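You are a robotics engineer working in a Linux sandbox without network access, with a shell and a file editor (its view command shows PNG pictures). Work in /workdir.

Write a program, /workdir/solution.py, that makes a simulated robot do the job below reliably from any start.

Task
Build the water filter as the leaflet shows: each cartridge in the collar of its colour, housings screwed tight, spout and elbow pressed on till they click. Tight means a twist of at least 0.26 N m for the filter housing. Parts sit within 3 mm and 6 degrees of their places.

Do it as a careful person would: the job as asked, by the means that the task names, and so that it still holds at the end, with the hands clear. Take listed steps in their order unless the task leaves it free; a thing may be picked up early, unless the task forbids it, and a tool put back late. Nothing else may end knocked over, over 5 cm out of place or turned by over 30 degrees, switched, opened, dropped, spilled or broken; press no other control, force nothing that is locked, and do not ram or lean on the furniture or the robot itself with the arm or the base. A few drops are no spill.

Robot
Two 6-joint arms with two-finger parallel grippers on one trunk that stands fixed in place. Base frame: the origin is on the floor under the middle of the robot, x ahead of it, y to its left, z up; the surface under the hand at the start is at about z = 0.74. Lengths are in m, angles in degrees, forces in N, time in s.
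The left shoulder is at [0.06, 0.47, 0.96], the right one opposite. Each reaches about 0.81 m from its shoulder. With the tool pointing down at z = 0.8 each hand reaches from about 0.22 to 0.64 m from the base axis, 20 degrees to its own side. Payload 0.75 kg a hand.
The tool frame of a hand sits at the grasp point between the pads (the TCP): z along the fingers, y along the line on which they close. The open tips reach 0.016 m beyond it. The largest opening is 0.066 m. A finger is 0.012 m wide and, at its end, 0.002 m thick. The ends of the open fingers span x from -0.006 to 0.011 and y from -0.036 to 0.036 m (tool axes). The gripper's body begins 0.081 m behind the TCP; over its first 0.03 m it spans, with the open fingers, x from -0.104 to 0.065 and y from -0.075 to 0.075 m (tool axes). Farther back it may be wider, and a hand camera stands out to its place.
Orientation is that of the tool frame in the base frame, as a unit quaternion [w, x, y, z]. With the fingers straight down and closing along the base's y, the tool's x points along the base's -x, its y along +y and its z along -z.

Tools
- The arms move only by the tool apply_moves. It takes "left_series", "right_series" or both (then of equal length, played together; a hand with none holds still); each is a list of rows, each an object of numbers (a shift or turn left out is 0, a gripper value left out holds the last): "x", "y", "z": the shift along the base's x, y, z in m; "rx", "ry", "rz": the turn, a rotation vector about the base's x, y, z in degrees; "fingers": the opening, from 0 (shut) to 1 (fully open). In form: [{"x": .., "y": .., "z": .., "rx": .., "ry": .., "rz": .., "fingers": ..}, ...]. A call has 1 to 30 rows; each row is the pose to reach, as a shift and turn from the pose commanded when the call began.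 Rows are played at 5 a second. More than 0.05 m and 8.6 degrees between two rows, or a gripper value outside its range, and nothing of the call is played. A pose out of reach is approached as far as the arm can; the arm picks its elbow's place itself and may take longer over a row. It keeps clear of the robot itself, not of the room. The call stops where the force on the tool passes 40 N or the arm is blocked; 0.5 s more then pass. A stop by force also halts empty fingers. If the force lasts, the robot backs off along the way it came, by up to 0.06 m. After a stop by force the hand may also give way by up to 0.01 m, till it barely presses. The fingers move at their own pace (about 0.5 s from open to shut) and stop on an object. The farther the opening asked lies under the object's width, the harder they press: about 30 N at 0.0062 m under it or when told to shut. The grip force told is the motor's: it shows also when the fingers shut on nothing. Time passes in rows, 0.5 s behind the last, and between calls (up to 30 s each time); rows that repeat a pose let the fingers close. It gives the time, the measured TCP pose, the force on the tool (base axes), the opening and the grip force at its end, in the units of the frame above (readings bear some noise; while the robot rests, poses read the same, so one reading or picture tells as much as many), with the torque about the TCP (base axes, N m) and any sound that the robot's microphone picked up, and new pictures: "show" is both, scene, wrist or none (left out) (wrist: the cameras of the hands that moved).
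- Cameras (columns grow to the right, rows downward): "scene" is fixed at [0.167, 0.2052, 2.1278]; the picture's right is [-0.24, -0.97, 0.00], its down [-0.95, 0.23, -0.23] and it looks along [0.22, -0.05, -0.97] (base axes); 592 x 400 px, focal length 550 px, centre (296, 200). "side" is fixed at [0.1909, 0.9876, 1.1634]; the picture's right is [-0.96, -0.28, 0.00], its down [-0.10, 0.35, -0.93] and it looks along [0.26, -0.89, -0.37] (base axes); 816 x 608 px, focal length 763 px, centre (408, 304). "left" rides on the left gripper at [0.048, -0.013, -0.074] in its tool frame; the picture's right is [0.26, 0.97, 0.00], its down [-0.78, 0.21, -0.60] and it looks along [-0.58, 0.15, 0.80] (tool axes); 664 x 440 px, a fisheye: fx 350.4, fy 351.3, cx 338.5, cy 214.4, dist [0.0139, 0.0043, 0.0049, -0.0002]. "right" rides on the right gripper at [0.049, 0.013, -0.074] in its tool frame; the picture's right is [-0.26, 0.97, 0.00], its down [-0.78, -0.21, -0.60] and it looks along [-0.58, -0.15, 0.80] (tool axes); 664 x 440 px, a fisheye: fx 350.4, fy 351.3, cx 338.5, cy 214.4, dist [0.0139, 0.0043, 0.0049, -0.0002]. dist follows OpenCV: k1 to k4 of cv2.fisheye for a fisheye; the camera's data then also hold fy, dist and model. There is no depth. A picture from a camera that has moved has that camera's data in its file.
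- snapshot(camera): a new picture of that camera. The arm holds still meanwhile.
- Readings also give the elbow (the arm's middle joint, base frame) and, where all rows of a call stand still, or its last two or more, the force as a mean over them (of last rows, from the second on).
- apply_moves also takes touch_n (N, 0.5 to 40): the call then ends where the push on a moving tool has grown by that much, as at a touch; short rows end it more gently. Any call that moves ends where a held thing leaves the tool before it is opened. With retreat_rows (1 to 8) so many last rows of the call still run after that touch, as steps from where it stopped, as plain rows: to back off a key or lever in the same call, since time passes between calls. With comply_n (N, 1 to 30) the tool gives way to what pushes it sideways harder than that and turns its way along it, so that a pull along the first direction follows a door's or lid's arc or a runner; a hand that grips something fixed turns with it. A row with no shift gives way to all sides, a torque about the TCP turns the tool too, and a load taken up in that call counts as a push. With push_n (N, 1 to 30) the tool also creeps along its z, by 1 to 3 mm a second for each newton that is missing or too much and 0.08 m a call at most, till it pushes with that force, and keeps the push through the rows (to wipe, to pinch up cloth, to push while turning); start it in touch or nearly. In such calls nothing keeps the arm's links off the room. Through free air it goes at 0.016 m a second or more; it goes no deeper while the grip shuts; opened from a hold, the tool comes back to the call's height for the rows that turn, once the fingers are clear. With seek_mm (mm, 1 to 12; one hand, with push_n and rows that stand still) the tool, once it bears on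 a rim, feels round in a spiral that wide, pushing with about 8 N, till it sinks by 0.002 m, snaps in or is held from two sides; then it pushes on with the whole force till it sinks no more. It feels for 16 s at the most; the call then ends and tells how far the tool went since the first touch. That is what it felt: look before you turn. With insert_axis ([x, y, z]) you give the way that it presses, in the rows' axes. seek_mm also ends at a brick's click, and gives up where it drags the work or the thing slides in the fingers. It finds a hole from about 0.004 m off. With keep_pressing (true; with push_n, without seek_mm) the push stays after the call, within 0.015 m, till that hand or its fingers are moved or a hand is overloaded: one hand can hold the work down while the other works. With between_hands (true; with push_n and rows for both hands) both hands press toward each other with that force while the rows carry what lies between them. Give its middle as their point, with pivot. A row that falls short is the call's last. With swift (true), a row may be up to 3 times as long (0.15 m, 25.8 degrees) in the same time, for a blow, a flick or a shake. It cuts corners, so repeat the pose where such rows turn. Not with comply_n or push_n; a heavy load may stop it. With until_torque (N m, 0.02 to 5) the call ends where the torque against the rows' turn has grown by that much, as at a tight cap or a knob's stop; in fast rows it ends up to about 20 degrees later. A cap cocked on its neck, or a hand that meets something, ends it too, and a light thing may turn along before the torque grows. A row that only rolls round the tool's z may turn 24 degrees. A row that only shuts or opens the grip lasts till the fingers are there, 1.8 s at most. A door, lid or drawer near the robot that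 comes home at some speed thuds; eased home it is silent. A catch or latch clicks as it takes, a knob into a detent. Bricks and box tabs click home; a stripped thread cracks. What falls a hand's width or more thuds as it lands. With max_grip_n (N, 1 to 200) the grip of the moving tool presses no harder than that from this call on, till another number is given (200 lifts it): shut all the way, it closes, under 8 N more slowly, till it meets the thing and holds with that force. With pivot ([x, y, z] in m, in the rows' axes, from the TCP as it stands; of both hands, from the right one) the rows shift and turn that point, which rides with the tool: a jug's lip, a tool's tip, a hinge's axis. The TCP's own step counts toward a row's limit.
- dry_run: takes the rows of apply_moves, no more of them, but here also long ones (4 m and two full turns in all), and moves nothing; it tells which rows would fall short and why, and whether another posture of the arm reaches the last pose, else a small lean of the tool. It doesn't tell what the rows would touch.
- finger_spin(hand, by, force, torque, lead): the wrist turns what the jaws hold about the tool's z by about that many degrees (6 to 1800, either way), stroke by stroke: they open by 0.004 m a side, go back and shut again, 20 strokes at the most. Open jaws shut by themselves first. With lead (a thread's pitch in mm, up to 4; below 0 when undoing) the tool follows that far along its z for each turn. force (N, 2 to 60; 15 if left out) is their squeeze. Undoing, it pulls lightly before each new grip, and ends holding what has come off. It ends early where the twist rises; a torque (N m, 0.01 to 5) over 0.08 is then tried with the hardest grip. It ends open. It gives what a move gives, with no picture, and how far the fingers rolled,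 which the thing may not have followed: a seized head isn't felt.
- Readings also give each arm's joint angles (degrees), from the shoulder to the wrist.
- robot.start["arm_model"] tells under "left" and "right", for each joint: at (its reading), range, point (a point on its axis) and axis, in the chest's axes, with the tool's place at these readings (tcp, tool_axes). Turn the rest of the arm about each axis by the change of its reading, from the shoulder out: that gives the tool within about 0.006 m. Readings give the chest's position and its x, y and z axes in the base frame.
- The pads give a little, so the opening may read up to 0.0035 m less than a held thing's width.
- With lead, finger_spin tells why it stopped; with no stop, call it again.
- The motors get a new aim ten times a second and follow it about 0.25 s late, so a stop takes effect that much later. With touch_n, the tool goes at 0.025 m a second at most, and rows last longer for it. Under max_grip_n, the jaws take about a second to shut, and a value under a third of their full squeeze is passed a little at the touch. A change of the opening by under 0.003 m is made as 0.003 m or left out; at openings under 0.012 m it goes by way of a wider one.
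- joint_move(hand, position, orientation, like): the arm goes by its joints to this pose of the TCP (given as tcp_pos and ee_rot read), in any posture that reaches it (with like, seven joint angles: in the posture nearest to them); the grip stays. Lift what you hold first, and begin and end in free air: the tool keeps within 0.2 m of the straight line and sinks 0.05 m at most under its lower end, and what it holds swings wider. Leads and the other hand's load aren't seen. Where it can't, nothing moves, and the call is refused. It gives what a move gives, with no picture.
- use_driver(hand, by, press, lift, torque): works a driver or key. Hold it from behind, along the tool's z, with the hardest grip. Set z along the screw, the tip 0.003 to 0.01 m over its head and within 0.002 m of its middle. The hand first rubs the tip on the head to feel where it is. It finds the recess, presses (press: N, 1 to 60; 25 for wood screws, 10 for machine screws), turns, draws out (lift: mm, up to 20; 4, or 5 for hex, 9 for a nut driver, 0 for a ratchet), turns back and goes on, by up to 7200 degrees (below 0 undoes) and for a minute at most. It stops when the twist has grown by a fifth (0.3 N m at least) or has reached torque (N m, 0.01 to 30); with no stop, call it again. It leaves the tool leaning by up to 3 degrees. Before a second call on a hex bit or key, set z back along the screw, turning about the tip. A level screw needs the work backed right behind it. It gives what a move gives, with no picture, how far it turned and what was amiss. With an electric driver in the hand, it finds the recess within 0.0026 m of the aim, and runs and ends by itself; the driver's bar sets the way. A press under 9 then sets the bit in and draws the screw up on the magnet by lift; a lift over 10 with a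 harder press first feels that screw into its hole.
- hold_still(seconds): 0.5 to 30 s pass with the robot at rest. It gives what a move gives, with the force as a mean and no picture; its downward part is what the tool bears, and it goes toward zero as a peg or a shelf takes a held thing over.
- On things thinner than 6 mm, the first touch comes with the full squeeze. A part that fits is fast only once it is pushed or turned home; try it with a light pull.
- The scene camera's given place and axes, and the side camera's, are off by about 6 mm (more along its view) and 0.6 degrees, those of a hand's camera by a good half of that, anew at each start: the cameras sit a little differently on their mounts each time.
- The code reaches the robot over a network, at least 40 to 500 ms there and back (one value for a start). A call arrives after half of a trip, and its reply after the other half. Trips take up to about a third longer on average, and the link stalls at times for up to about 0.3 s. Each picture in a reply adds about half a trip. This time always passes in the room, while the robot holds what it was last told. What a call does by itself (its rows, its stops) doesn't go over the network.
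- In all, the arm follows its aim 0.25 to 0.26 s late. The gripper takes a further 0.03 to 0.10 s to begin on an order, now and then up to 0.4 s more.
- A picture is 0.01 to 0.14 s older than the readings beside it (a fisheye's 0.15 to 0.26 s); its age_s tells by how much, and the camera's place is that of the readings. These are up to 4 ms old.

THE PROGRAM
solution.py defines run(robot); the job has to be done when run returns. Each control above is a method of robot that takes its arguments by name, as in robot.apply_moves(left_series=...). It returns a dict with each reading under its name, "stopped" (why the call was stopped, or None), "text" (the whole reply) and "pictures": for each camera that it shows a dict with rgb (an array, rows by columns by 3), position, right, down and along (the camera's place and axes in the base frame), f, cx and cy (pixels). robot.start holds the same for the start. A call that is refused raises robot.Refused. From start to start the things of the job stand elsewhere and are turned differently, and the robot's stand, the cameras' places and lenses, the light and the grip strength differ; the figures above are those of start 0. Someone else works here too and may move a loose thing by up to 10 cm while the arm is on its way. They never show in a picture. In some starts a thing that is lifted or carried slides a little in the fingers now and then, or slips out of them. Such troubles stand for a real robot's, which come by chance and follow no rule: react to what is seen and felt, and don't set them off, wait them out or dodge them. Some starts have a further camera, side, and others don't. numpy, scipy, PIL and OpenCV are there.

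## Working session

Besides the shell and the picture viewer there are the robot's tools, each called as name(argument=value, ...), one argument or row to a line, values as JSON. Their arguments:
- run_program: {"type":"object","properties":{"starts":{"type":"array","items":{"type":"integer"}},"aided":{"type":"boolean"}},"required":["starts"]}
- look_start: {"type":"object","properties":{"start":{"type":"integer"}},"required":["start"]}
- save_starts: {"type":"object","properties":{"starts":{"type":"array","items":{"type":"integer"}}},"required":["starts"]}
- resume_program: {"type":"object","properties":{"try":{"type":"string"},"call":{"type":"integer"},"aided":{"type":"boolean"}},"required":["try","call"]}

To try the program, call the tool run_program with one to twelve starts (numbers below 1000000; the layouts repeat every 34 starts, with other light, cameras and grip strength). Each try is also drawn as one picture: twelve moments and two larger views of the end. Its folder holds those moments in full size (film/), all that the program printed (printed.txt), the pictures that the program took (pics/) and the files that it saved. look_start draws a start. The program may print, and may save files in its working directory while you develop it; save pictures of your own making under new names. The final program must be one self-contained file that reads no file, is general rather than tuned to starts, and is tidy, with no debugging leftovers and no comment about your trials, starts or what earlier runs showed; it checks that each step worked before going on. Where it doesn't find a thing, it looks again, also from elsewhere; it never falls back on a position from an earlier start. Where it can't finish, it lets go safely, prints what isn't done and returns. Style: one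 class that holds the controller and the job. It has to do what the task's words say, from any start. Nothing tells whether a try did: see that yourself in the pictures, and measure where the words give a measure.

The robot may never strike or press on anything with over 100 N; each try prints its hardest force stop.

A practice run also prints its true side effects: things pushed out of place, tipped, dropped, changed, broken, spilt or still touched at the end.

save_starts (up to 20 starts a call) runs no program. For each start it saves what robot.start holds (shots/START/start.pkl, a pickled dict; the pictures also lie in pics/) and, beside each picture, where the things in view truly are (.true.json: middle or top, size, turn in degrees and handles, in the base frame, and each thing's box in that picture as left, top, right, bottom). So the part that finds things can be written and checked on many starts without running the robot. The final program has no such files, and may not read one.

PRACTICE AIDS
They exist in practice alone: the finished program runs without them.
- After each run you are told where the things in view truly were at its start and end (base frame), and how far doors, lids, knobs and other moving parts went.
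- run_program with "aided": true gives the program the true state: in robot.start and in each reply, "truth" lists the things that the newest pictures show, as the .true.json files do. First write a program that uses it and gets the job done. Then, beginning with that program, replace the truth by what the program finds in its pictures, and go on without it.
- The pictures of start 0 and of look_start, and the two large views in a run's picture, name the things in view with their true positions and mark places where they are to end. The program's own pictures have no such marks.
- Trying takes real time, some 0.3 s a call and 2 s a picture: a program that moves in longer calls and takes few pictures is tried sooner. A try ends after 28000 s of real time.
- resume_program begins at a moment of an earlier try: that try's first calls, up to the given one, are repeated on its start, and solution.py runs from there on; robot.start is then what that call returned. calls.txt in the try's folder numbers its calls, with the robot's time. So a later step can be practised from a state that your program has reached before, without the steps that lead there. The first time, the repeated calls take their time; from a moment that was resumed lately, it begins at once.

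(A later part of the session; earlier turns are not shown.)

```bash
cd /workdir; cat src/d_arm.py src/dd_parts.py
```

```text
# ---------------------------------------------------------------- the arms

SIDES = {"left": 1, "right": -1}
UPPER_ARM, FOREARM, HAND = 0.3059, 0.3, 0.1997
STRETCH = 0.597                                         # the farthest that a wrist is taken from its shoulder
ROW_KEYS = ("x", "y", "z", "rx", "ry", "rz")
WIDEST = 0.066
TRUNK_FRONT, TRUNK_TOP = 0.197, 0.92                    # the arms refuse to bring a hand behind and below these
FLANGE = rot(90 * DEG * Y)
BACKED = frame(-0.05 * Z)                               # where a hand waits and looks before it takes hold
# Joints: azimuth, lean of the upper arm, elbow, twist of the forearm, wrist pitch, roll.
JOINT_RANGE = DEG * np.array([[-100, -60, -84, -150, 14, -165], [100, 78, 65, 150, 118, 165]])
RUN_UP = np.array([0.25, 0.45, 0.6, 0.35, 0.35, 0.6])   # degrees by which joints start short of a goal
STIFFNESS = np.array([225, 225, 225, 80, 80, 80])       # N m for each radian
# What an arm may be off by: six joint zeros, the place of its shoulder, and the pose of its camera.
ERROR_SPREAD = np.r_[DEG * np.array([1.2, 0.1, 0.1, 2.8, 1.5, 2]), MM * np.array([4.5, 4.5, 1]),
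                     UNITS * [3.8, 2, 3.8, 0.35, 0.35, 0.35]]


def shoulder(arm):
    return np.array([0.06, 0.47 * SIDES[arm.hand], 0.96]) + arm.errors[6:9]


def forward(arm, joints):
    """Pose of the tool for these joint angles."""
    azimuth, lean, bend, twist, pitch, roll = joints
    upper = rot(azimuth * Z) @ rot(lean * Y)
    fore = upper @ rot(bend * Y)
    axes = fore @ rot(twist * X) @ rot(pitch * Y) @ rot(roll * X) @ FLANGE
    return frame(shoulder(arm) + UPPER_ARM * upper[:, 2] + FOREARM * fore[:, 0] + HAND * axes[:, 2], axes)


def wrist_of(arm, poses):
    return poses[..., :3, 3] - HAND * poses[..., :3, 2] - shoulder(arm)


def backward(arm, poses):
    """Joint angles, elbow up, for one pose of the tool or for many."""
    wrist = wrist_of(arm, poses)
    span = norm(wrist)
    at_elbow = np.arccos(np.clip((UPPER_ARM ** 2 + FOREARM ** 2 - span ** 2) / (2 * UPPER_ARM * FOREARM), -1, 1))
    at_shoulder = np.arctan2(FOREARM * np.sin(at_elbow), UPPER_ARM - FOREARM * np.cos(at_elbow))
    azimuth, lean, bend = heading(wrist.T), np.arccos(wrist[..., 2] / span) - at_shoulder, np.pi / 2 - at_elbow
    fore = Rotation.from_euler("ZY", np.stack([azimuth, lean + bend], -1))
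    hand = (fore.inv() * Rotation.from_matrix(poses[..., :3, :3] @ FLANGE.T)).as_matrix()
    return np.stack([azimuth, lean, bend, np.arctan2(hand[..., 1, 0], -hand[..., 2, 0]),
                     np.arccos(hand[..., 0, 0].clip(-1, 1)), np.arctan2(hand[..., 0, 1], hand[..., 0, 2])], -1)


def reaches(arm, poses):
    joints = backward(arm, poses)
    return (norm(wrist_of(arm, poses)) <= STRETCH) & ((joints > JOINT_RANGE[0]) & (joints < JOINT_RANGE[1])).all(-1)


def follow(arm, joints, poses):
    """Joint angles that carry on from these through some poses, as far as the joints' ranges allow."""
    path = [joints]
    for pose in poses:
        path.append(np.clip(path[-1] + wrap(backward(arm, pose) - path[-1]), *JOINT_RANGE))
    return path[1:]


def levers(joints):
    """How far the upper arm, the forearm and the hand stick out level, each as a share of its length."""
    _, lean, bend, twist, pitch, _ = joints
    fore = lean + bend
    return np.sin(lean), np.cos(fore), np.cos(fore) * np.cos(pitch) - np.sin(fore) * np.sin(pitch) * np.cos(twist)


def droop(joints):
    """How far the joints give way under the arm's weight."""
    upper, fore, hand = levers(joints)
    return DEG * np.array([0, upper + 0.36 * fore + 0.14 * hand, 0.74 * fore, 0, 0.23 * hand, 0])


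def friction(joints):
    """How far turning joints trail their command."""
    return DEG * np.array([0.21, 0.4 + 0.5 * levers(joints)[0], 0.48, 0.15, 0.12, 0.33])


def give(arm, joints):
    """How far the joints give way for each newton that bears upward on the tool."""
    lever = [(forward(arm, joints + step) - forward(arm, joints))[2, 3] * 1e5 for step in np.eye(6) * 1e-5]
    return lever / STIFFNESS


def camera_mount(arm):
    return moved(arm.mount, arm.errors[9:12], arm.errors[12:])


def pointing(yaw, tilt):
    """Axes of a tool that closes level and leans by the tilt from straight down toward the yaw."""
    return rot(yaw * Z) @ rot((np.pi - tilt) * Y)


def raised(arm, pose, height):
    """The pose lifted to a height, and drawn in toward the shoulder where the arm would be too short."""
    pose = moved(pose, max(height - pose[2, 3], 0) * Z)
    wrist = wrist_of(arm, pose)
    excess = norm(wrist[:2]) - np.sqrt(STRETCH ** 2 - wrist[2] ** 2)
    return moved(pose, -max(excess, 0) * level(heading(wrist)))


def line(start, end, step=0.03, turn=6 * DEG):
    """Poses along the straight way to the end."""
    way = gap(start, end)
    count = int(max(norm(way[:3]) / step, norm(way[3:]) / turn)) + 1
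    return [moved(start, way[:3] * k / count, way[3:] * k / count) for k in range(1, count + 1)]


def finger_points(opening, along=7, across=3):
    """Points on the inner and outer faces of both fingers, in the tool frame."""
    share = np.linspace(0, 1, along)[:, None, None] ** 1.5
    wedge = FINGER_PIECES[0, :4] * (1 - share) + FINGER_PIECES[0, 4:] * share
    finger = np.linspace(wedge[:, :2], wedge[:, 2:], across).reshape(-1, 3)
    finger = np.vstack([finger, FINGER_PIECES[1]]) + Y * opening / 2
    return np.vstack([finger, finger * [1, -1, 1]])


def forearm_points(arm, poses):
    """Points along the underside of the forearm for many poses of the tool."""
    azimuth, lean = backward(arm, poses).T[:2]
    elbow = UPPER_ARM * (np.sin(lean)[:, None] * level(azimuth) + np.cos(lean)[:, None] * Z)
    wrist, aside = wrist_of(arm, poses), level(azimuth + np.pi / 2)
    return shoulder(arm) - 0.05 * Z + np.stack([wrist + share * (elbow - wrist) + off * aside
                                                for share in (0, 0.12, 0.24, 0.36) for off in (-0.025, 0.025)], 1)


# ---------------------------------------------------------------- the leaflet

TURNS = turns(24)
STUB_YAWS = np.arange(-30, 211, 15) * DEG       # in which a fitting on its stub points clear of the housings
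PITCH, STROKE = 0.0025, 260 * DEG
RELAY = 2.0                                     # the cost of laying a part down on its way
ROOM = np.array([grid(BENCH + 0.07 * X + z * Z, (0.34, 0.7), 0.01) for z in np.arange(0.015, 0.26, 0.01)])


def holds(points, tilts, yaws=(0,)):
    """Poses of the tool in a part's frame, with the pads at these points and the tips above the part's foot."""
    poses = []
    for point, tilt, yaw in itertools.product(points, sorted({*tilts, *np.negative(tilts)}), yaws):
        axes = pointing(yaw * DEG, tilt * DEG)
        pose = frame(np.multiply(point, MM) - axes @ PAD, axes)
        poses.append(moved(pose, max(0.4 * MM - apply(pose, FINGER_PIECES[0])[:, 2].min(), 0) * Z))
    return poses


def make_part(name, shape, slot, heights, grips, widths, opening, slack, squeeze=200):
    """All that is known of a part beforehand; lengths are given in millimetres.

    The heights are those of its foot where it first meets the filter, where it is let go and where it ends.
    The widths bound what the fingers read when they hold it. The slack is the angle, in degrees, by which it
    may turn as it is gripped.
    """
    entry, release, seat = np.multiply(heights, MM)
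    middle = (skin(shape).min(0) + skin(shape).max(0)) / 2
    fitting, lying = abs(slot) == STUB, []
    for face in (1, -1)[:(middle[2] > 0.01) * (1 + fitting)]:
        side = frame(axes=rot(face * (93 if shape is SPOUT else 90) * DEG * Y)) @ frame(-middle)
        lying += list(turns(72 if shape is SPOUT else 36) @ moved(side, -apply(side, skin(shape))[:, 2].min() * Z))
    rests = lying if shape is SPOUT else list(turns(24 if fitting else 1))
    fallen = [] if shape is SPOUT else lying or [frame(z * Z) for z in (0.014, DECK, 0.037)]
    fingers = np.vstack([finger_points(apart * MM, 25, 9) for apart in (widths[1] + 1, opening)])
    grips = [grip for grip in grips if distance(shape, inv(grip), fingers).min() > 0
             and distance(shape, inv(grip), HAND_BODY).min() > 0.008]
    return SimpleNamespace(
        name=name, shape=shape, slot=slot, entry=entry, release=release, seat=seat, middle=middle, fitting=fitting,
        holds=np.array(grips), widths=np.multiply(widths, MM), opening=opening * MM, slack=slack, squeeze=squeeze,
        rests=rests, lying=lying, any_rests=rests + fallen, turns=turns(1) if fitting else TURNS,
        margin=0.008 if shape is SPOUT else 0.003, pose=None, lost=True, early_moves=0, mounted=False, done=False)


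def below(part, pose):
    """The place on the table under a part's middle."""
    return np.append(apply(pose, part.middle)[:2], TABLE)


def leaflet():
    """The parts of each step, in the leaflet's order."""
    slots, flat, steep = COLLARS.values(), (0, 12, 24, 32, 39), (0, 12, 24, 35, 45, 55, 65, 75)
    across = (45, 60, 75, 90, 105, 120, 135)
    seal = holds([(0, 24.9, 0), (0, -24.9, 0)], flat)
    cartridge = holds([90 * Z], steep) + holds([55 * Z], across)
    housing = holds([104 * Z], steep) + holds([65 * Z], across)
    spout = holds([z * Z for z in (21, 46, 75, 105)], (43, 48, 58, 68, 78, 90), range(0, 360, 20)) + [
        piece.pose @ frame((piece.length / 2 - 0.1) * Z) @ hold @ frame(-2.5 * MM * Z)
        for piece in SPOUT[2:] for hold in holds([100 * Z], across, (0, 180))]
    elbow = holds([20 * Z], (0, 20, 35, 43, 50), range(6, 360, 12))
    return [
        [make_part("seal", SEAL, slot, (39.5, 39.5, 26), seal, (2, 9), 24, 6) for slot in slots],
        [make_part(colour + " cartridge", CARTRIDGES[colour], slot, (44, 26, 26), cartridge, (36, 44), 62, 2)
         for colour, slot in COLLARS.items()],
        [make_part("centring ring", RING, slot, (137, 126, 126), holds([6 * Z], flat), (41, 49), 60, 5, squeeze=15)
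         for slot in slots],
        [make_part("housing", HOUSING, slot, (138, 37, 32), housing, (51, 59), 66, 0.5) for slot in slots],
        [make_part("spout", SPOUT, STUB, (46, 31, 30), spout, (4, 26), 34, 4),
         make_part("elbow", ELBOW, -STUB, (46, 31, 30), elbow, (18, 26), 38, 4)]]
```

```bash
cd /workdir; sed -n 1,400p src/e_ctrl.py
```

```text
# ---------------------------------------------------------------- controller and job

class FilterBuilder:
    """Drives the two arms and builds the water filter with them."""

    def __init__(self, robot):
        self.robot = robot
        self.arms = [SimpleNamespace(hand=hand, errors=np.zeros(15), table_colour=None,
                                     sights=[], tips=[], load=None, hold=None) for hand in SIDES]
        self.clicked = False
        self.note(robot.start)
        for arm in self.arms:
            arm.mount = inv(arm.pose) @ camera_pose(robot.start["pictures"][arm.hand])
            arm.aim = arm.read - droop(arm.read)
        self.active = self.arms[0]
        self.steps = leaflet()
        self.parts = sum(self.steps, [])
        self.base = self.scene = self.scene_pose = self.danger = self.bounds = None
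        self.views, self.failed = [], []

    # ------------------------------------------------------------ moving

    def note(self, reply):
        for arm in self.arms:
            axes = Rotation.from_quat(np.roll(reply[arm.hand + "_ee_rot"], -1)).as_matrix()
            self.note_pose(arm, frame(reply[arm.hand + "_tcp_pos"], axes))
            arm.opening, arm.twist = reply[arm.hand + "_grip_width"], reply[arm.hand + "_moment"][2]
        for sound in re.findall("snap|click|pop", str(reply.get("heard"))):
            self.clicked = sound != "pop"
        return reply

    def note_pose(self, arm, pose):
        arm.read = backward(arm, moved(pose, arm.errors[6:9]))
        arm.pose = forward(arm, arm.read + arm.errors[:6])

    def send(self, arm, rows, **options):
        return self.note(self.robot.apply_moves(**{arm.hand + "_series": rows}, **options))

    def drive(self, arm, aims, opening=None, **options):
        """Command these joint angles in turn; tells whether all was played."""
        commands = [forward(arm, arm.aim)]
        for last, aim in zip([arm.aim] + aims, aims):
            for step in np.linspace(last, aim, int(abs(aim - last).max() / (10 * DEG)) + 2)[1:]:
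                commands += line(commands[-1], forward(arm, step), 0.049, 8.5 * DEG)
        fingers = {} if opening is None else {"fingers": min(opening / WIDEST, 1.0)}
        for first in range(0, len(commands) - 1, 30):
            origin, *batch = commands[first:first + 31]
            ways = [gap(origin, pose) / [1, 1, 1, DEG, DEG, DEG] for pose in batch]
            reply = self.send(arm, [dict(zip(ROW_KEYS, way.tolist()), **fingers) for way in ways], **options)
            if reply["stopped"] or "out of reach" in reply["text"]:
                arm.aim = arm.read - droop(arm.read) / 2
                return False
        arm.aim = aims[-1]
        return True

    def play(self, arm, poses, opening=None, push=None, **options):
        """Take the true tool through these poses, allowing for the errors, droop and friction of the joints.

        A push is given, in newtons downward, wherever the tool may be held back.
        """
        joints, aims = arm.read, []
        lead = np.clip(arm.aim + droop(joints) - joints, -friction(joints), friction(joints))
        for wanted in np.array(follow(arm, joints, poses)) - arm.errors[:6]:
            turning = abs(wanted - joints) > 0.08 * DEG
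            lead = np.where(turning, friction(wanted) * np.sign(wanted - joints), lead)
            joints = np.where(turning, wanted, joints)
            aims.append(wanted + lead - droop(wanted) - (push or 0) * give(arm, wanted))
        played = self.drive(arm, aims + aims[-1:], opening, **options)
        if played and push is None:
            arm.aim = arm.aim + 0.5 * (arm.read - wanted)
        return played

    def go(self, arm, goal, onward, within):
        """Creep up to a pose with every joint turning the way that leads on in this direction.

        What counts is the foot of the held part, if there is one: it has to come within so many millimetres.
        """
        joints, foot = backward(arm, goal), inv(arm.hold) if arm.load else frame(PAD)
        senses = np.where(backward(arm, moved(goal, 0.01 * onward)) - joints < -1e-3, -DEG, DEG)
        limits = UNITS * [within, within, 1.2, 0.8, 0.8, 1.5]
        effects = np.array([gap(goal @ foot, forward(arm, joints + step) @ foot) / limits for step in np.diag(senses)])
        for count in range(12):
            if count % 4:
                steps = nnls(np.vstack([effects.T, np.eye(6)]), np.append(miss, np.zeros(6)))[0]
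                self.drive(arm, [arm.aim + senses * steps.clip(max=0.5)])
            else:
                path = backward(arm, np.array(line(arm.pose, goal, 0.02) + [goal]))
                path -= np.linspace(1, 0.3, len(path))[:, None] * RUN_UP * senses
                if not self.play(arm, [forward(arm, step) for step in path]):
                    raise RuntimeError(f"the {arm.hand} hand was held up")
            miss = gap(arm.pose @ foot, goal @ foot) / limits
            if norm(miss) < 1 + 0.05 * count:
                break

    def fly(self, arm, goal, opening=None):
        """Go up, across above everything on the table, and down to the goal."""
        points = np.vstack([finger_points(WIDEST), HAND_BODY])
        if arm.load:
            points = np.vstack([points, apply(inv(arm.hold), skin(arm.load.shape))])
        tops = [apply(pose, skin(shape))[:, 2].max() for shape, pose in self.things(arm.load)]
        floor = max(tops + [TABLE + 0.12]) + 0.025

        def clear(pose):
            return raised(arm, pose, floor - (points @ pose[2, :3]).min())

        def climb(pose):
            steps = [raised(arm, pose, z) for z in np.arange(pose[2, 3], clear(pose)[2, 3], 0.035)]
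            return follow(arm, backward(arm, pose), steps + [clear(pose)])

        rise, fall = climb(arm.pose), climb(goal)
        count = int(max(abs(fall[-1] - rise[-1]) / DEG / [3.5, 4, 6, 7, 7, 7])) + 2
        across = [clear(forward(arm, joints)) for joints in np.linspace(rise[-1], fall[-1], count)[1:-1]]
        rise, fall = ([forward(arm, joints) for joints in path] for path in (rise[1:], fall[::-1]))
        return self.play(arm, rise + across + fall, opening)

    def park(self, arm):
        yaw = SIDES[arm.hand] * 50 * DEG
        spot = frame(shoulder(arm) + 0.3 * level(yaw) + 0.12 * Z, pointing(yaw, 0))
        if not any(norm(gap(arm.pose, spot)[:3]) < 0.04 or self.fly(arm, spot) for _ in range(3)):
            raise RuntimeError(f"the {arm.hand} arm can't be parked")

    def travel(self, arm, goal, opening=None):
        """Bring a hand to a pose, with the other one out of its way."""
        self.active = arm
        self.park(self.arms[arm is self.arms[0]])
        for _ in range(2):
            arrived = self.fly(arm, goal, opening)
            self.check_load(arm)
            if arrived:
                return
        raise RuntimeError(f"the {arm.hand} arm was stopped on its way")

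    def set_fingers(self, arm, opening, squeeze=200):
        self.send(arm, [{"fingers": min(opening / WIDEST, 1.0)}], max_grip_n=squeeze)

    def check_load(self, arm):
        """Notice a part that has slipped out; it and all that it may have hit have to be looked at again."""
        part = arm.load
        if part and arm.opening < max(part.widths[0] - 0.004, 0.002):
            part.pose, part.lost, part.mounted, arm.load = arm.pose @ inv(arm.hold), True, False, None
            housed = [other.slot for other in self.parts if other.shape is HOUSING and other.done]
            for other in self.parts:
                exposed = not other.mounted or other.slot not in housed and not other.fitting
                high = min(part.middle[2] / 0.03, (apply(other.pose, other.middle)[2] - TABLE) / 0.04) > 1
                if exposed and high and norm(gap(part.pose, other.pose)[:2]) < 0.16:
                    other.lost, other.done = True, False
            raise RuntimeError(f"the {part.name} isn't in the fingers")

    # ------------------------------------------------------------ looking

    def things(self, but=None):
        """Shape and pose of everything whose place is known."""
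        known = [(part.shape, part.pose) for part in self.parts if not part.lost and part is not but]
        return known if self.base is None else known + [(BASE + SLAB, self.base)]

    def screens(self, views, point, but):
        """The things that may hide from these views what is near a point."""
        rays = np.vstack([np.linspace(view.pose[:3, 3], point, 20) for view in views])
        return [(shape, pose) for shape, pose in self.things(but) if distance(shape, pose, rays).min() < 0.06]

    def look(self, arm):
        """A view from a hand's camera, with the fingers left out."""
        picture = self.robot.snapshot(camera=arm.hand)["pictures"][arm.hand]
        self.note_pose(arm, camera_pose(picture) @ inv(arm.mount))
        view = make_view(picture, arm.pose @ camera_mount(arm), arm.table_colour)
        arm.table_colour = view.table_colour
        for side, piece in itertools.product((1, -1), FINGER_PIECES):
            cover(view, apply(arm.pose, (piece + Y * arm.opening / 2) * [1, side, 1]))
        return view

    def viewpoint(self, arm, target, away, roll=0, aside=0, least_tilt=10):
        """A pose from which the hand's camera sees the target clear of the fingers."""
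        yaw = heading(target - shoulder(arm)) + aside * DEG
        for extra, tilt in itertools.product((0, 0.05, 0.1, 0.2, 0.3), range(least_tilt, 70, 5)):
            axes = pointing(yaw, tilt * DEG) @ rot(roll * DEG * Z)
            eye = target - (away + extra) * axes @ unit(arm.mount[:3, 2] + 0.7 * Z)
            pose = frame(eye - axes @ arm.mount[:3, 3], axes)
            if reaches(arm, pose) and apply(pose, [PAD, *HAND_BODY])[:, 2].min() > TABLE + 0.17:
                return pose
        raise RuntimeError(f"the {arm.hand} camera can't be brought to bear")

    def inspect(self, target, away=0.27, *posture):
        """A close view of a place, from the nearer hand."""
        arm = min(self.arms, key=lambda arm: norm(target - shoulder(arm)) - 0.12 * (arm is self.active))
        self.travel(arm, self.viewpoint(arm, target, away, *posture), WIDEST)
        self.views.append(self.look(arm))
        return self.views[-1]

    def overview(self):
        """The overhead view with both arms parked, and with all known things left out."""
        if self.scene is None:
            for arm in self.arms:
                self.park(arm)
            self.scene = self.robot.snapshot(camera="scene")["pictures"]["scene"]
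        view = make_view(self.scene, camera_pose(self.scene) if self.scene_pose is None else self.scene_pose)
        for shape, pose in self.things():
            for piece in shape:
                cover(view, apply(pose, skin([piece], spacing=1)))
        return view

    def find_base(self):
        """Find the base, and learn from it the errors of the arms and of the overhead camera."""
        overview = self.overview()
        for target in (None, BENCH + 0.15 * Y, BENCH - 0.25 * Y):
            view = overview if target is None else self.inspect(target, 0.4)
            (_, self.base), = search(view, BASE + SLAB, turns(120), BENCH, BENCH_REACH, margin=0.004, step=0.0025)
            if self.calibrate():
                rests = frame(axes=self.base[:3, :3]) @ spins(np.arange(-2, 2.1, 0.5) * DEG)
                (_, seen), = search(overview, BASE + SLAB, rests, self.base[:3, 3], 0.04, margin=0.004)
                self.scene_pose = moved(overview.pose, gap(seen, self.base)[:3])
                return
        raise RuntimeError("the base can't be found")

    def calibrate(self):
        """Look at the base with each arm in several postures; tells whether both saw enough of it."""
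        for arm in self.arms:
            arm.sights = []
        for arm in self.arms[::-1]:
            for roll, aside, tilt in ((-75, 25, 25), (-70, -30, 35), (0, 0, 5), (70, 30, 30), (75, -20, 15)):
                self.travel(arm, self.viewpoint(arm, self.base[:3, 3], 0.27, roll, aside, tilt))
                view = self.look(arm)
                rests = frame(axes=self.base[:3, :3]) @ spins(np.arange(-9, 10, 3) * DEG)
                (_, pose), = search(view, BASE, rests, self.base[:3, 3], 0.06)
                pose, support = fit([view], BASE, pose, [30, 30, 30, 10, 10, 10], spans=(12, 8, 4, 2.5))
                if support > 0.6:
                    arm.sights.append((arm.read, inv(pose) @ view.pose, view))
                    if len(arm.tips) < 3:
                        arm.tips.append(find_fingers(view.picture, arm.mount, arm.opening, arm.table_colour))
                    self.solve_errors()
        self.views = [view for arm in self.arms for _, _, view in arm.sights]
        return all(len(arm.sights) >= 3 for arm in self.arms)

    def solve_errors(self):
        """Fit the errors of both arms and the place of the base to all sightings."""
        first = self.base

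        def misfit(state):
            self.base, terms = moved(first, [*state[30:32] * 0.01, 0], state[32] * DEG * Z), [state]
            for arm, errors in zip(self.arms, state[:30].reshape(2, 15) * ERROR_SPREAD):
                arm.errors = errors
                arm.pose, mount = forward(arm, arm.read + errors[:6]), camera_mount(arm)
                for read, eye, view in arm.sights:
                    view.pose = forward(arm, read + errors[:6]) @ mount
                    terms.append(gap(view.pose, self.base @ eye) / UNITS / np.repeat([0.6, 0.15], 3))
                if arm.tips:
                    terms += [apply(mount, np.median(arm.tips, 0)) / (0.4 * MM)] * 4
            return np.concatenate(terms)

        start = np.concatenate([arm.errors / ERROR_SPREAD for arm in self.arms] + [np.zeros(3)])
        misfit(least_squares(misfit, start, loss="soft_l1", ftol=1e-5).x)

    def match(self, views, part, pose, spread):
        """Fit a part to some views; the spread is that of its place, its height, its tilt and its yaw."""
        middle = apply(pose, part.middle)
        return fit(views, part.shape, pose, np.repeat(spread, [2, 1, 2, 1]), self.screens(views, middle, part),
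                   frame(middle))

    def recognise(self, view, part, rests, centre, reach, strictness=1.0):
        """Search a view for a part near a place on the table, and note its pose if it is there."""
        least_score, least_support = strictness * np.array((0.4, 0.5) if part.shape is SPOUT else (0.15, 0.7))
        for score, start in search(view, part.shape, rests, centre, reach, 2, part.margin):
            pose, support = self.match([view], part, start, (3, 1.5, 0.5, 5))
            if support < 0.7 and part.middle[2] < 0.01:
                pose, support = max((pose, support), self.match([view], part, start, (4, 6, 12, 0)),
                                    key=lambda entry: entry[1] + 0.15 * (entry[0] is pose))
            points = apply(pose, skin(part.shape))
            overlap = max((distance(*thing, points) < 0.002).mean() for thing in self.things(part))
            if score > least_score and support > least_support and overlap < 0.6:
                part.pose, part.lost = pose, False
                return True
        return False

    def confirm(self, view, part):
        """Correct the pose of a loose part from a close view."""
        part.lost, spot = True, below(part, part.pose)
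        if part.shape is SPOUT:
            part.pose, support = self.match([view], part, part.pose, (3, 1.2, 1.2, 2))
            part.lost = support < 0.55
        else:
            self.recognise(view, part, turns(24 if part.fitting else 1) @ moved(part.pose, -spot), spot, 0.012, 0.8)
        if part.lost:
            raise RuntimeError(f"the {part.name} isn't where it was")

    def leads(self, part):
        """Views in which to look for a part, each with a place and how far round it to look."""
        if part.pose is not None:
            yield self.views[-1], below(part, part.pose), 0.11
        found = search(self.overview(), part.shape, part.rests, BENCH, BENCH_REACH, 3, part.margin + MM, 0.0025)
        for _, pose in found:
            points, spot = apply(pose, skin(part.shape)), below(part, pose)
            near = sorted(self.views, key=lambda view: norm(view.pose[:3, 3] - spot))
            near = [view for view in near if norm(view.pose[:3, 3] - spot) < 0.38
                    and sample(view.open, project(view, points)).mean() > 0.95]
            for view in near[:2] or [self.inspect(spot)]:
                yield view, spot, 0.02
        for _, pose in found:
            yield self.inspect(below(part, pose), 0.3, 60), below(part, pose), 0.04
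        for spot in grid(BENCH, (0.1, 0.4), 0.19).reshape(-1, 3):
            yield self.inspect(spot, 0.32), spot, 0.11

    def find(self, part):
        """Look for a part where it was last, where the overhead view suggests, and then all over the bench."""
        if part.pose is not None:
            part.rests, self.scene, self.views = part.any_rests, None, []
            if self.in_place(self.inspect(apply(part.pose, part.middle).clip(max=TABLE + 0.1)), part):
                return
        for view, centre, reach in self.leads(part):
            if self.recognise(view, part, part.rests, centre, reach):
                if part.shape is not SPOUT:
                    return
                centre = below(part, part.pose)
                views = [view] + [self.inspect(centre, 0.25, side * 85, side * 10, 15) for side in (1, -1)]
                part.pose, support = self.match(views, part, part.pose, (5, 4, 7, 3))
                part.lost = support < 0.5
                if not part.lost:
                    return
        raise RuntimeError(f"a {part.name} can't be found")

    def survey(self):
        """Find all parts, and map the room taken by other things: what no camera sees bare table through."""
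        for step in (0, 2, 3, 1, 4):
            for part in self.steps[step][::-1]:
                self.find(part)
        places = [part.pose[:2, 3] for part in self.parts if part.shape is not SPOUT]
        self.bounds = np.min(places, 0) - 0.025, np.max(places, 0) + 0.025
        view = self.overview()
        taken = sample(view.open * (1 - likeness(view, "table")), project(view, ROOM)) > 0.5
        for view in self.views:
            taken &= sample(view.open * likeness(view, "table"), project(view, ROOM)) < 0.99
        chance = taken * (ROOM[..., 0] > self.bounds[0][0] + 0.01) * np.exp((TABLE - ROOM[..., 2]) / 0.07)
        self.danger = np.pad(0.6 * maximum_filter(chance, 3) + 0.4 * maximum_filter(chance, 5), 1)

    def check_base(self, view):
        """Bring the base's pose, and that of all on it, into line with a view."""
        housed = [other.slot for other in self.parts if other.shape is HOUSING and other.mounted]
        built = BASE + [piece for other in self.parts
                        if other.done and not other.fitting and (other.shape is HOUSING or other.slot not in housed)
                        for piece in placed(other.shape, frame([other.slot, 0, other.seat]))]
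        screens = [(other.shape, other.pose) for other in self.parts
                   if not other.done and distance(SLAB, self.base, other.pose[:3, 3]) < 0.15]
        pose = frame([*self.base[:2, 3], TABLE], rot(heading(self.base[:3, 0]) * Z))
        pose, support = fit([view], built, pose, [1.5, 1.5, 1, 0.2, 0.2, 0.4], screens)
        if support < 0.5 and sample(view.open, project(view, apply(pose, skin(BASE)))).mean() > 0.3:
            (score, pose), = search(view, BASE, turns(90), np.append(self.base[:2, 3], TABLE), 0.11)
            pose, support = fit([view], built, pose, [4, 4, 1, 0.2, 0.2, 3], screens)
            support *= score > 0.3 and support > 0.65
        if support < 0.5:
            return
        for other in self.parts:
            if other.mounted:
                other.pose = pose @ inv(self.base) @ other.pose
        self.base = pose

    def check_hold(self, arm):
        """See how a part lies in the fingers, in which it may have slid down, and where the base is."""
        view, part = self.look(arm), arm.load
        spread = [1.2, 0.4, 1, 0.7, 5, 0.7] if part.shape is SPOUT else [2, 1, 2] + [part.slack] * 3
        best = 0.4
        for slid in (0, 0.005, 0.01)[:1 if part.fitting else 3]:
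            pose, support = fit([view], part.shape, moved(arm.pose @ inv(arm.hold), -slid * Z), spread,
                                about=arm.pose @ frame(PAD), spans=(16, 8, 4, 2.5))
            if support > best:
                part.pose, best = pose, support + 0.15
            if best > 0.85:
                break
        if best > 0.4:
            arm.hold = inv(part.pose) @ arm.pose
        part.pose = arm.pose @ inv(arm.hold)
        self.check_base(view)

    def on_seat(self, part):
        """A part's pose in the frame of its seat."""
        return inv(self.base @ frame([part.slot, 0, part.seat])) @ part.pose

    def in_place(self, view, part):
        """Tell from a view whether a part stands in its place, though it may not be down yet."""
        self.check_base(view)
        seat = self.base @ frame([part.slot, 0, part.seat])
        part.mounted = False
        if norm(self.on_seat(part)[:2, 3]) < 0.03:
            start = seat @ spins([heading(self.on_seat(part)[:3, 0])])[0]
            starts, spread = [start, moved(start, 0.005 * Z)][:1 + (part.release > part.seat + 0.002)], (2, 2)
            if part.shape is SPOUT:
                starts, spread = start @ spins(DEG * np.array([0, -25, 25])), (0.8, 1.5)
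            elif part.fitting:
                starts, spread = [search(view, ELBOW, turns(120), seat[:3, 3], MM / 2, step=MM)[0][1]], (0.8, 1.5)
            spread = np.repeat([*spread, part.slack / (1 + part.fitting), 10 * part.fitting], [2, 1, 2, 1])
            about = frame(apply(seat, part.middle * (not part.fitting)))
            screens = self.screens([view], apply(seat, part.middle), part)
            pose, support = max((fit([view], part.shape, start, spread, screens, about) for start in starts),
                                key=lambda entry: entry[1])
            *aside, up = (inv(starts[-1]) @ pose)[:3, 3]
            play = 0.009 if part.shape is SEAL else 0.004
            if support > (0.6 if part.shape is SPOUT else 0.45) and norm(aside) < play and up < play:
                part.pose, part.mounted = pose, True
        part.lost = not part.mounted
        return part.mounted
```

```bash
cd /workdir; sed -n 401,900p src/e_ctrl.py
```

```text
    def check_mounted(self, arm, part):
        view = self.inspect(apply(self.base, [part.slot, 0, 0.09]), 0.23, 0, 0, 30) if part.shape is SPOUT else self.look(arm)
        if not self.in_place(view, part):
            raise RuntimeError(f"the {part.name} isn't in its place")

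    # ------------------------------------------------------------ planning

    def crowding(self, points, things, least, plenty):
        """For each set of points, how badly it comes near anything; infinite if nearer than the least room."""
        cells = np.round((points - ROOM[0, 0, 0]) / 0.01).astype(int)[..., [2, 0, 1]] + 1
        cells = np.clip(cells, 0, np.subtract(self.danger.shape, 1))
        cost = 8 * self.danger[tuple(np.moveaxis(cells, -1, 0))].max(-1)
        for shape, pose in things:
            corners = apply(pose, skin(shape))
            near = ((points > corners.min(0) - plenty) & (points < corners.max(0) + plenty)).all(-1)
            room = np.full(near.shape, plenty)
            room[near] = distance(shape, pose, points[near])
            cost += np.where(room.min(-1) < least, np.inf, 3 * ramp(room.min(-1), plenty, least) ** 2)
        return cost

    def costs(self, part, poses, grips, rise=0.02, later=False):
        """How awkward it is to hold a part in these poses, by arm, hold and pose; infinite where it can't be.

        "later" asks how it will be once the housings stand on the base.
        """
        things = self.things(part) + [(HOUSING, self.base @ frame([x, 0, 0.032])) for x in COLLARS.values() if later]
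        tools = (poses @ grips[:, None]).reshape(-1, 4, 4)
        fingers = finger_points(part.opening)
        tips, headroom = ((tools[:, 2, :3] @ points.T).min(1) + tools[:, 2, 3] - TABLE for points in (fingers, HAND_BODY))
        table = np.full((2, len(tools)), np.inf)
        for arm, row in zip(self.arms, table):
            able = (headroom > 0.008) & (tips > -0.0035)
            for stops in (tools, tools @ BACKED, frame(rise * Z) @ tools):
                able[able] = able.any() and reaches(arm, stops[able])
            if able.any():
                joints = backward(arm, tools[able])
                body = apply_each(tools[able], np.vstack([HAND_BODY, apply(BACKED, HAND_BODY[::2])]))
                body = np.hstack([body, forearm_points(arm, tools[able])])
                front = np.where(body[..., 2] < TRUNK_TOP, body[..., 0], 1).min(1) - TRUNK_FRONT
                row[able] = (np.where(front < 0, np.inf, ramp(front, 0.02, 0))
                             + sum(norm((tools[able] - pose).reshape(-1, 16)) < 0.15 for pose in self.failed)
                             + self.crowding(apply_each(tools[able], fingers), things, 0.001, 0.009)
                             + ramp(tips[able], 0, -0.003)
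                             + self.crowding(body, things, 0.005, 0.025) + ramp(headroom[able], 0.02, 0.008)
                             + 3 * (1 + tools[able, 2, 2]) + joints ** 2 @ [0, 0, 0, 0.2, 0, 0.04])
        return table.reshape(2, len(grips), len(poses))

    def pick_costs(self, part, later=False):
        return self.costs(part, part.pose @ part.turns, part.holds, later=later)

    def goals(self, part):
        """The poses in the base's frame in which a part may be let go."""
        return frame([part.slot, 0, part.release]) @ (spins(STUB_YAWS) if part.fitting else TURNS)

    def goal_costs(self, part, grips):
        costs = self.costs(part, self.base @ self.goals(part), grips, part.entry - part.release + 0.015)
        if part.fitting:        # best held by its socket, and set on the right way round at once
            costs += 0.5 * abs(STUB_YAWS) + (STUB_YAWS != 0) + 150 * (apply_each(grips, PAD[None])[..., 2] - 0.02)
        if part.shape is SPOUT:     # and with the camera above, where it sees socket and stub in one line
            costs += 4 * (grips[:, 2, :1] < 0)
        return costs

    def free_spot(self, part, grips, here, there):
        """The best pose to lay a part down in: its cost, the pose, and the cost of each arm and hold for it.

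        "here" and "there" give, by arm and hold, the cost of taking it now and of mounting it afterwards.
        """
        toppled = part.lying[::3] if part.pose[2, 2] < 0.5 else []
        rests = np.array(part.lying[::6] if part.shape is SPOUT else [*TURNS[::2], *toppled])
        best = np.inf, None, None
        for spot in grid(BENCH, BENCH_REACH, 0.04).reshape(-1, 3):
            points = apply_each(frame(spot) @ rests, skin(part.shape))
            inside = ((points[..., :2] > self.bounds[0]) & (points[..., :2] < self.bounds[1])).all((1, 2))
            if not inside.any() or distance(part.shape, part.pose, spot) < 0.04:
                continue
            crowding = np.where(inside, self.crowding(points, self.things(part), 0.01, 0.04), np.inf)
            if crowding.min() + here.min() + there.min() >= best[0]:
                continue
            poses, crowding = frame(spot) @ rests[crowding < np.inf], crowding[crowding < np.inf]
            laid = self.costs(part, poses, part.holds, later=part.shape is not SEAL)
            first = here[..., None] + (laid if grips is part.holds else self.costs(part, poses, grips))
            second = (there[..., None] + laid).min((0, 1)).clip(max=50)
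            if not part.fitting:        # standing, a round part can be gripped from any side
                second[poses[:, 2, 2] > 0.5] = second[poses[:, 2, 2] > 0.5].min(initial=50)
            total = crowding + first.min((0, 1)) + second
            if total.min() < best[0]:
                best = total.min(), poses[total.argmin()], first[..., total.argmin()]
        return best

    def choose(self, parts):
        """Share the places out among equal parts in the easiest way; gives the part to begin with."""
        if len(parts) == 1 or parts[0].fitting:
            return parts[0]
        picks = np.array([self.pick_costs(part).min(2) for part in parts])
        goals = np.array([self.goal_costs(part, part.holds).min(2) for part in parts])
        table = picks[:, None] + goals + [[0.7 * (arm is not self.active)] for arm in self.arms]
        table = np.minimum(table.min((2, 3)), picks.min((1, 2))[:, None].clip(max=50) + goals.min((1, 2)) + RELAY)
        rows = columns = np.arange(len(parts))
        if parts[0].name == parts[1].name:
            rows, columns = linear_sum_assignment(table.clip(max=99))
            for part, slot in zip(parts, [parts[column].slot for column in columns]):
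                part.slot = slot
        return parts[table[rows, columns].argmin()]

    def best_stroke(self, part, angle):
        """The arm and hold that turn a mounted part farthest toward an angle, and how far that is."""
        angles = np.linspace(0, angle, int(abs(angle) / (15 * DEG)) + 2)
        poses, grips = part.pose @ spins(angles), (part.turns[:, None] @ part.holds).reshape(-1, 4, 4)
        grips = grips[grips[:, 2, 2] < -0.55]
        costs = self.costs(part, poses, grips)
        for arm, table in zip(self.arms, costs):
            joints = backward(arm, (poses @ grips[:, None]).reshape(-1, 4, 4)).reshape(*table.shape, 6)
            table[:, 1:][abs(np.diff(joints, axis=1)).max(2) > 40 * DEG] = np.inf
        costs = np.maximum.accumulate(costs, 2)[..., 1:] + 1.2 * np.ceil(angle / angles[1:])
        if costs.min() == np.inf:
            raise RuntimeError(f"no hand can turn the {part.name}")
        side, grip, last = np.unravel_index(costs.argmin(), costs.shape)
        return self.arms[side], grips[grip], (last + 1) / (len(angles) - 1)

    # ------------------------------------------------------------ handling

    def take(self, arm, part, hold):
        """Look at a part from close by and grip it."""
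        planned = part.pose @ hold
        self.failed.append(planned)
        self.travel(arm, planned @ BACKED, WIDEST if part.fitting else part.opening)
        if part.mounted:
            self.check_base(self.look(arm))
        else:
            self.confirm(self.look(arm), part)
        tool = part.pose @ hold
        ground = min(TABLE, apply(part.pose, skin(part.shape))[:, 2].min() - MM * (part.shape is SEAL))
        tool = moved(tool, max(ground - apply(tool, finger_points(part.opening))[:, 2].min(), 0) * Z)
        if norm(gap(planned, tool) / UNITS) > 12:
            raise RuntimeError(f"the {part.name} has shifted")
        if part.fitting:
            self.set_fingers(arm, part.opening)
        self.go(arm, tool, tool[:3, 2], 1 if part.mounted else 1.6 if part.opening < 0.061 else 2.2)
        self.set_fingers(arm, 0, part.squeeze)
        held = inv(part.pose) @ arm.pose
        arm.load, arm.hold = part, held @ frame(apply(inv(held) @ hold, PAD)[1] * Y)
        if not part.widths[0] < arm.opening < part.widths[1]:
            self.let_go(arm)
            part.lost = True
            raise RuntimeError(f"the fingers didn't close on the {part.name}")
        self.failed.pop()

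    def let_go(self, arm, sway=False):
        """Open the fingers and back away; a sway frees a part on a peg that clings to one of them."""
        part, pose = arm.load, arm.pose
        part.pose, arm.load = pose @ inv(arm.hold), None
        self.set_fingers(arm, WIDEST if sway else part.opening)
        swaying = [pose @ frame(0.006 * side * Y) for side in (1, 1, 0, -1, -1, 0) if sway]
        self.play(arm, swaying + line(pose, pose @ BACKED, 0.015))

    def pick(self, part, picks, totals):
        side, grip = np.unravel_index(totals.argmin(), totals.shape)
        part.pose = part.pose @ part.turns[picks[side, grip].argmin()]
        self.take(self.arms[side], part, part.holds[grip])
        return self.arms[side]

    def lay_down(self, arm, pose):
        part = arm.load
        self.travel(arm, moved(pose, 0.02 * Z) @ arm.hold)
        self.check_hold(arm)
        self.play(arm, line(arm.pose, moved(pose, 0.008 * Z) @ arm.hold, 0.008))
        self.play(arm, line(arm.pose, moved(pose, -MM * Z) @ arm.hold, 0.003), push=0)
        self.let_go(arm)
        part.pose, part.early_moves = pose, 0

    def fetch(self, part, aside=False):
        """Take a part up to mount it; or else, or if it is only to be put aside, lay it down in a better place."""
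        picks = self.pick_costs(part)
        here, there = picks.min(2), self.goal_costs(part, part.holds).min(2)
        direct = np.inf if aside else (here + there).min()
        if not direct < here.min() + there.min() + RELAY:
            cost, pose, totals = self.free_spot(part, part.holds, here, there.clip(max=50))
            if cost + RELAY < direct:
                return self.lay_down(self.pick(part, picks, totals), pose)
        if direct == np.inf:
            raise RuntimeError(f"no hand can get at the {part.name}")
        return self.pick(part, picks, here + there)

    def blocker(self, part):
        """The loose part that lies on this one, or without which this one could be gripped."""
        above = np.vstack([apply(part.pose, skin(part.shape)) + z * Z for z in (0.006, 0.012, 0.02, 0.03)])
        loose = [(distance(other.shape, other.pose, above).min(), other) for other in self.parts
                 if other is not part and not other.mounted]
        cost = min(self.pick_costs(part).min(), 99)
        for room, other in sorted(loose, key=lambda entry: entry[0])[:4]:
            other.lost = True
            blocks = room < 0.003 or cost > 8 and self.pick_costs(part).min() < cost - 4
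            other.lost = False
            if blocks and self.pick_costs(other).min() < np.inf:
                return other
        return None

    def in_the_way(self, part):
        """A part to be put aside before this one is mounted: one that blocks it, or that the filter will block."""
        for other in self.parts:
            if other.early_moves and not part.early_moves and not other.mounted and part.shape is not SEAL:
                first = self.blocker(other) or other
                if self.pick_costs(first).min() < np.inf:
                    other.early_moves -= 1
                    return first
        return self.blocker(part)

    def insert(self, arm):
        """Lower the held part into its place, feeling for the way in, and let go of it there."""
        part, side = arm.load, arm is self.arms[1]
        goal = None

        def tool(height, offset=0):
            return moved(self.base @ goal, (height - part.release) * Z + offset) @ arm.hold

        for offset in MM * np.array([0 * X, 0 * X, 1.6 * X, -1.6 * X, 1.6 * Y, -1.6 * Y, 3.2 * X, -3.2 * X]):
            if goal is None or norm(gap(arm.pose, tool(part.entry))[:2]) > 0.02:
                costs = self.goal_costs(part, arm.hold[None])[int(side), 0]
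                if costs.min() == np.inf:
                    break
                goal = self.goals(part)[costs.argmin()]
                self.travel(arm, tool(part.entry + 0.015))
            else:
                self.play(arm, line(arm.pose, moved(arm.pose, gap(arm.pose, tool(part.entry + 0.012))[2] * Z), 0.01))
            self.check_load(arm)
            self.check_hold(arm)
            if norm(gap(arm.pose, tool(part.entry))[:2]) > 0.02:
                continue
            if part.shape is SEAL:
                self.go(arm, tool(part.release), -Z, 0.6)
                return self.let_go(arm)
            offset = rot(heading(arm.pose[:3, 0]) * Z) @ offset
            self.go(arm, tool(part.entry + 0.004, offset), -Z, 0.7)
            for height, step in ((part.entry - 0.007, 0.003), (part.release - 0.001, 0.008)):
                self.play(arm, line(arm.pose, tool(height, offset), step), push=0)
                self.check_load(arm)
                if gap(tool(height), arm.pose)[2] > 0.004:
                    break
            else:
                return None if part.fitting else self.let_go(arm, sway=part.release == part.seat)
        raise RuntimeError(f"the {part.name} didn't go in")

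    def bed(self, part):
        """Stroke a seal that hangs on its collar's rim down into the collar with the fingertips."""
        for _ in range(4):
            off = self.on_seat(part)
            rim = apply(off, 0.025 * TURNS[:, :3, 1])
            if rim[:, 2].max() < 0.0045:
                return
            inward = 0.06 * rim[rim[:, 2].argmax()] * [-1, -1, 0]
            seat = self.base @ frame([part.slot, 0, part.seat + 0.004] + inward, rot(heading(off[:3, 0]) * Z))
            grips = (TURNS[:, None] @ part.holds).reshape(-1, 4, 4)
            grips = grips[grips[:, :3, 3] @ TURNS[rim[:, 2].argmax(), :3, 1] > 0.023]
            costs = self.costs(part, moved(seat, 0.012 * Z)[None], grips)
            side, grip, _ = np.unravel_index(costs.argmin(), costs.shape)
            arm, last = self.arms[side], seat @ grips[grip]
            over = moved(last, rim[:, 2].max() * Z)
            first = moved(over, self.base[:3, :3] @ (off[:3, 3] * [1, 1, 0] - inward))
            self.travel(arm, first @ BACKED, 0)
            self.go(arm, moved(first, 0.005 * Z), -Z, 1)
            self.play(arm, [first] + line(first, over, MM) + line(over, last, 0.002), push=0)
            self.play(arm, line(arm.pose, last @ BACKED, 0.015))
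            self.set_fingers(arm, WIDEST)
            self.check_mounted(arm, part)
        raise RuntimeError("the seal doesn't lie flat")

    def screw(self, part):
        """Turn a housing stroke by stroke until the twist shows that it is tight."""
        arm, hold, share = self.best_stroke(part, -STROKE)
        self.take(arm, part, hold)
        collar = self.base @ frame([part.slot, 0, 0])
        collar = frame([*collar[:2, 3], part.pose[2, 3]], rot(heading(part.pose[:3, 0]) * Z))
        turned, angle, twists = 0.0, 0.0, None

        def tools(start, end, step, lift=0.0):
            angles = np.linspace(start, end, int(abs(end - start) / step) + 2)[1:]
            return [collar @ frame((lift - min((turned + a) / (2 * np.pi), 2) * PITCH) * Z, rot(-a * Z)) @ hold
                    for a in angles]

        while not twists or (twists[-1] < 0.7 and min(([0] * 4 + twists)[-4:]) < 0.5):
            if turned > 1500 * DEG:
                self.let_go(arm)
                raise RuntimeError("the housing doesn't get tight")
            if angle > share * STROKE - 2 * DEG:
                self.set_fingers(arm, WIDEST)
                self.play(arm, tools(angle, angle, 1, 0.025) + tools(angle, 0, 8 * DEG, 0.025))
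                turned, angle = turned + angle, 0.0
                self.go(arm, tools(0, 0, 1)[0], -Z, 1)
                self.set_fingers(arm, 0)
                self.check_load(arm)
            if twists is not None and (len(twists) < 6 or twists[-1] > 0.4):
                self.play(arm, tools(angle, angle + 2.5 * DEG, 1), push=4)
                angle, twists = angle + 2.5 * DEG, twists + [arm.twist]
            else:
                early = turned + angle < 670 * DEG
                end = min(share * STROKE, 680 * DEG - turned if early else np.inf)
                free = self.play(arm, tools(angle, end, (8 if early else 3) * DEG), push=4, until_torque=0.35)
                reached = -heading((inv(collar) @ arm.pose @ inv(hold))[:3, 0])
                angle, twists = (end, None) if free else (wrap(reached - STROKE / 2) + STROKE / 2, [])
        self.let_go(arm)
        self.check_mounted(arm, part)
        if self.on_seat(part)[2, 3] > 0.004:
            raise RuntimeError("the housing is tight but not down")

    def press(self, part):
        """Swivel a fitting on its stub until it points the right way, and press it on until it clicks."""
        def yaw():
            return wrap(heading((inv(self.base) @ part.pose)[:3, 0]) - np.pi / 2) + np.pi / 2

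        self.clicked, arm = False, self.active
        for _ in range(8):
            if arm.load:
                share = int(abs(yaw()) < 8 * DEG)
            else:
                arm, hold, share = self.best_stroke(part, -yaw())
                self.take(arm, part, hold)
            angles = np.linspace(yaw(), yaw() * (1 - share), int(abs(yaw()) / (7 * DEG)) + 2)[1:]
            poses = list(self.base @ frame([part.slot, 0, part.release]) @ spins(angles) @ arm.hold)
            self.play(arm, poses, push=0)
            if share == 1 or part.shape is SPOUT:
                for force in range(8, 33, 4):
                    self.play(arm, poses[-1:], push=force)
                    if self.clicked:
                        break
                self.play(arm, poses[-1:], push=0)
            self.let_go(arm)
            self.check_mounted(arm, part)
            if self.clicked and abs(yaw()) < 3.5 * DEG:
                return
        raise RuntimeError(f"the {part.name} doesn't click home")

    # ------------------------------------------------------------ the job

    def advance(self, parts):
        """Make one move toward having these parts mounted."""
        for part in self.parts:
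            if part.lost:
                self.find(part)
        part = next((part for part in parts if part.mounted), None) or self.choose(parts)
        if not part.mounted:
            other = self.in_the_way(part)
            arm = self.fetch(other or part, aside=bool(other))
            if not arm:
                return
            self.insert(arm)
            if not part.fitting:
                self.check_mounted(arm, part)
        if part.shape is SEAL:
            self.bed(part)
        if part.shape is HOUSING:
            self.screw(part)
        if part.fitting:
            self.press(part)
        part.done = True

    def empty_hands(self):
        """Lay down on a free spot whatever is still held."""
        for arm in self.arms:
            part = arm.load
            if part and not part.mounted:
                here = np.array([[0 if other is arm else np.inf] for other in self.arms])
                there = self.goal_costs(part, part.holds).min(2).clip(max=50)
                _, pose, _ = self.free_spot(part, arm.hold[None], here, there)
                self.lay_down(arm, part.pose if pose is None else pose)
            elif part:
                self.let_go(arm)

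    def build(self):
        self.find_base()
        self.survey()
        self.assemble()

    def assemble(self):
        for part in sum(self.steps[1:], []):
            if self.pick_costs(part, later=True).min() > np.clip(self.pick_costs(part).min() + 3, 5, 50):
                part.early_moves = 3
        troubles = []
        for _ in range(70):
            waiting = [[part for part in step if not part.done] for step in self.steps]
            if not any(waiting):
                return
            try:
                self.empty_hands()
                self.advance(next(filter(None, waiting)))
            except (RuntimeError, self.robot.Refused) as trouble:
                troubles.append(str(trouble))
                if troubles.count(troubles[-1]) > 7:
                    raise
                print(f"Trying again: {trouble}.")
        raise RuntimeError("too many tries")

    def run(self):
        for stage in (self.build, self.empty_hands, lambda: [self.park(arm) for arm in self.arms]):
            try:
                stage()
            except (RuntimeError, self.robot.Refused) as trouble:
                print(f"Stopped: {trouble}.")
        missing = [part.name for part in self.parts if not part.done]
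        print("Not mounted: " + ", ".join(missing) if missing else "The water filter is built.")


def run(robot):
    FilterBuilder(robot).run()
```

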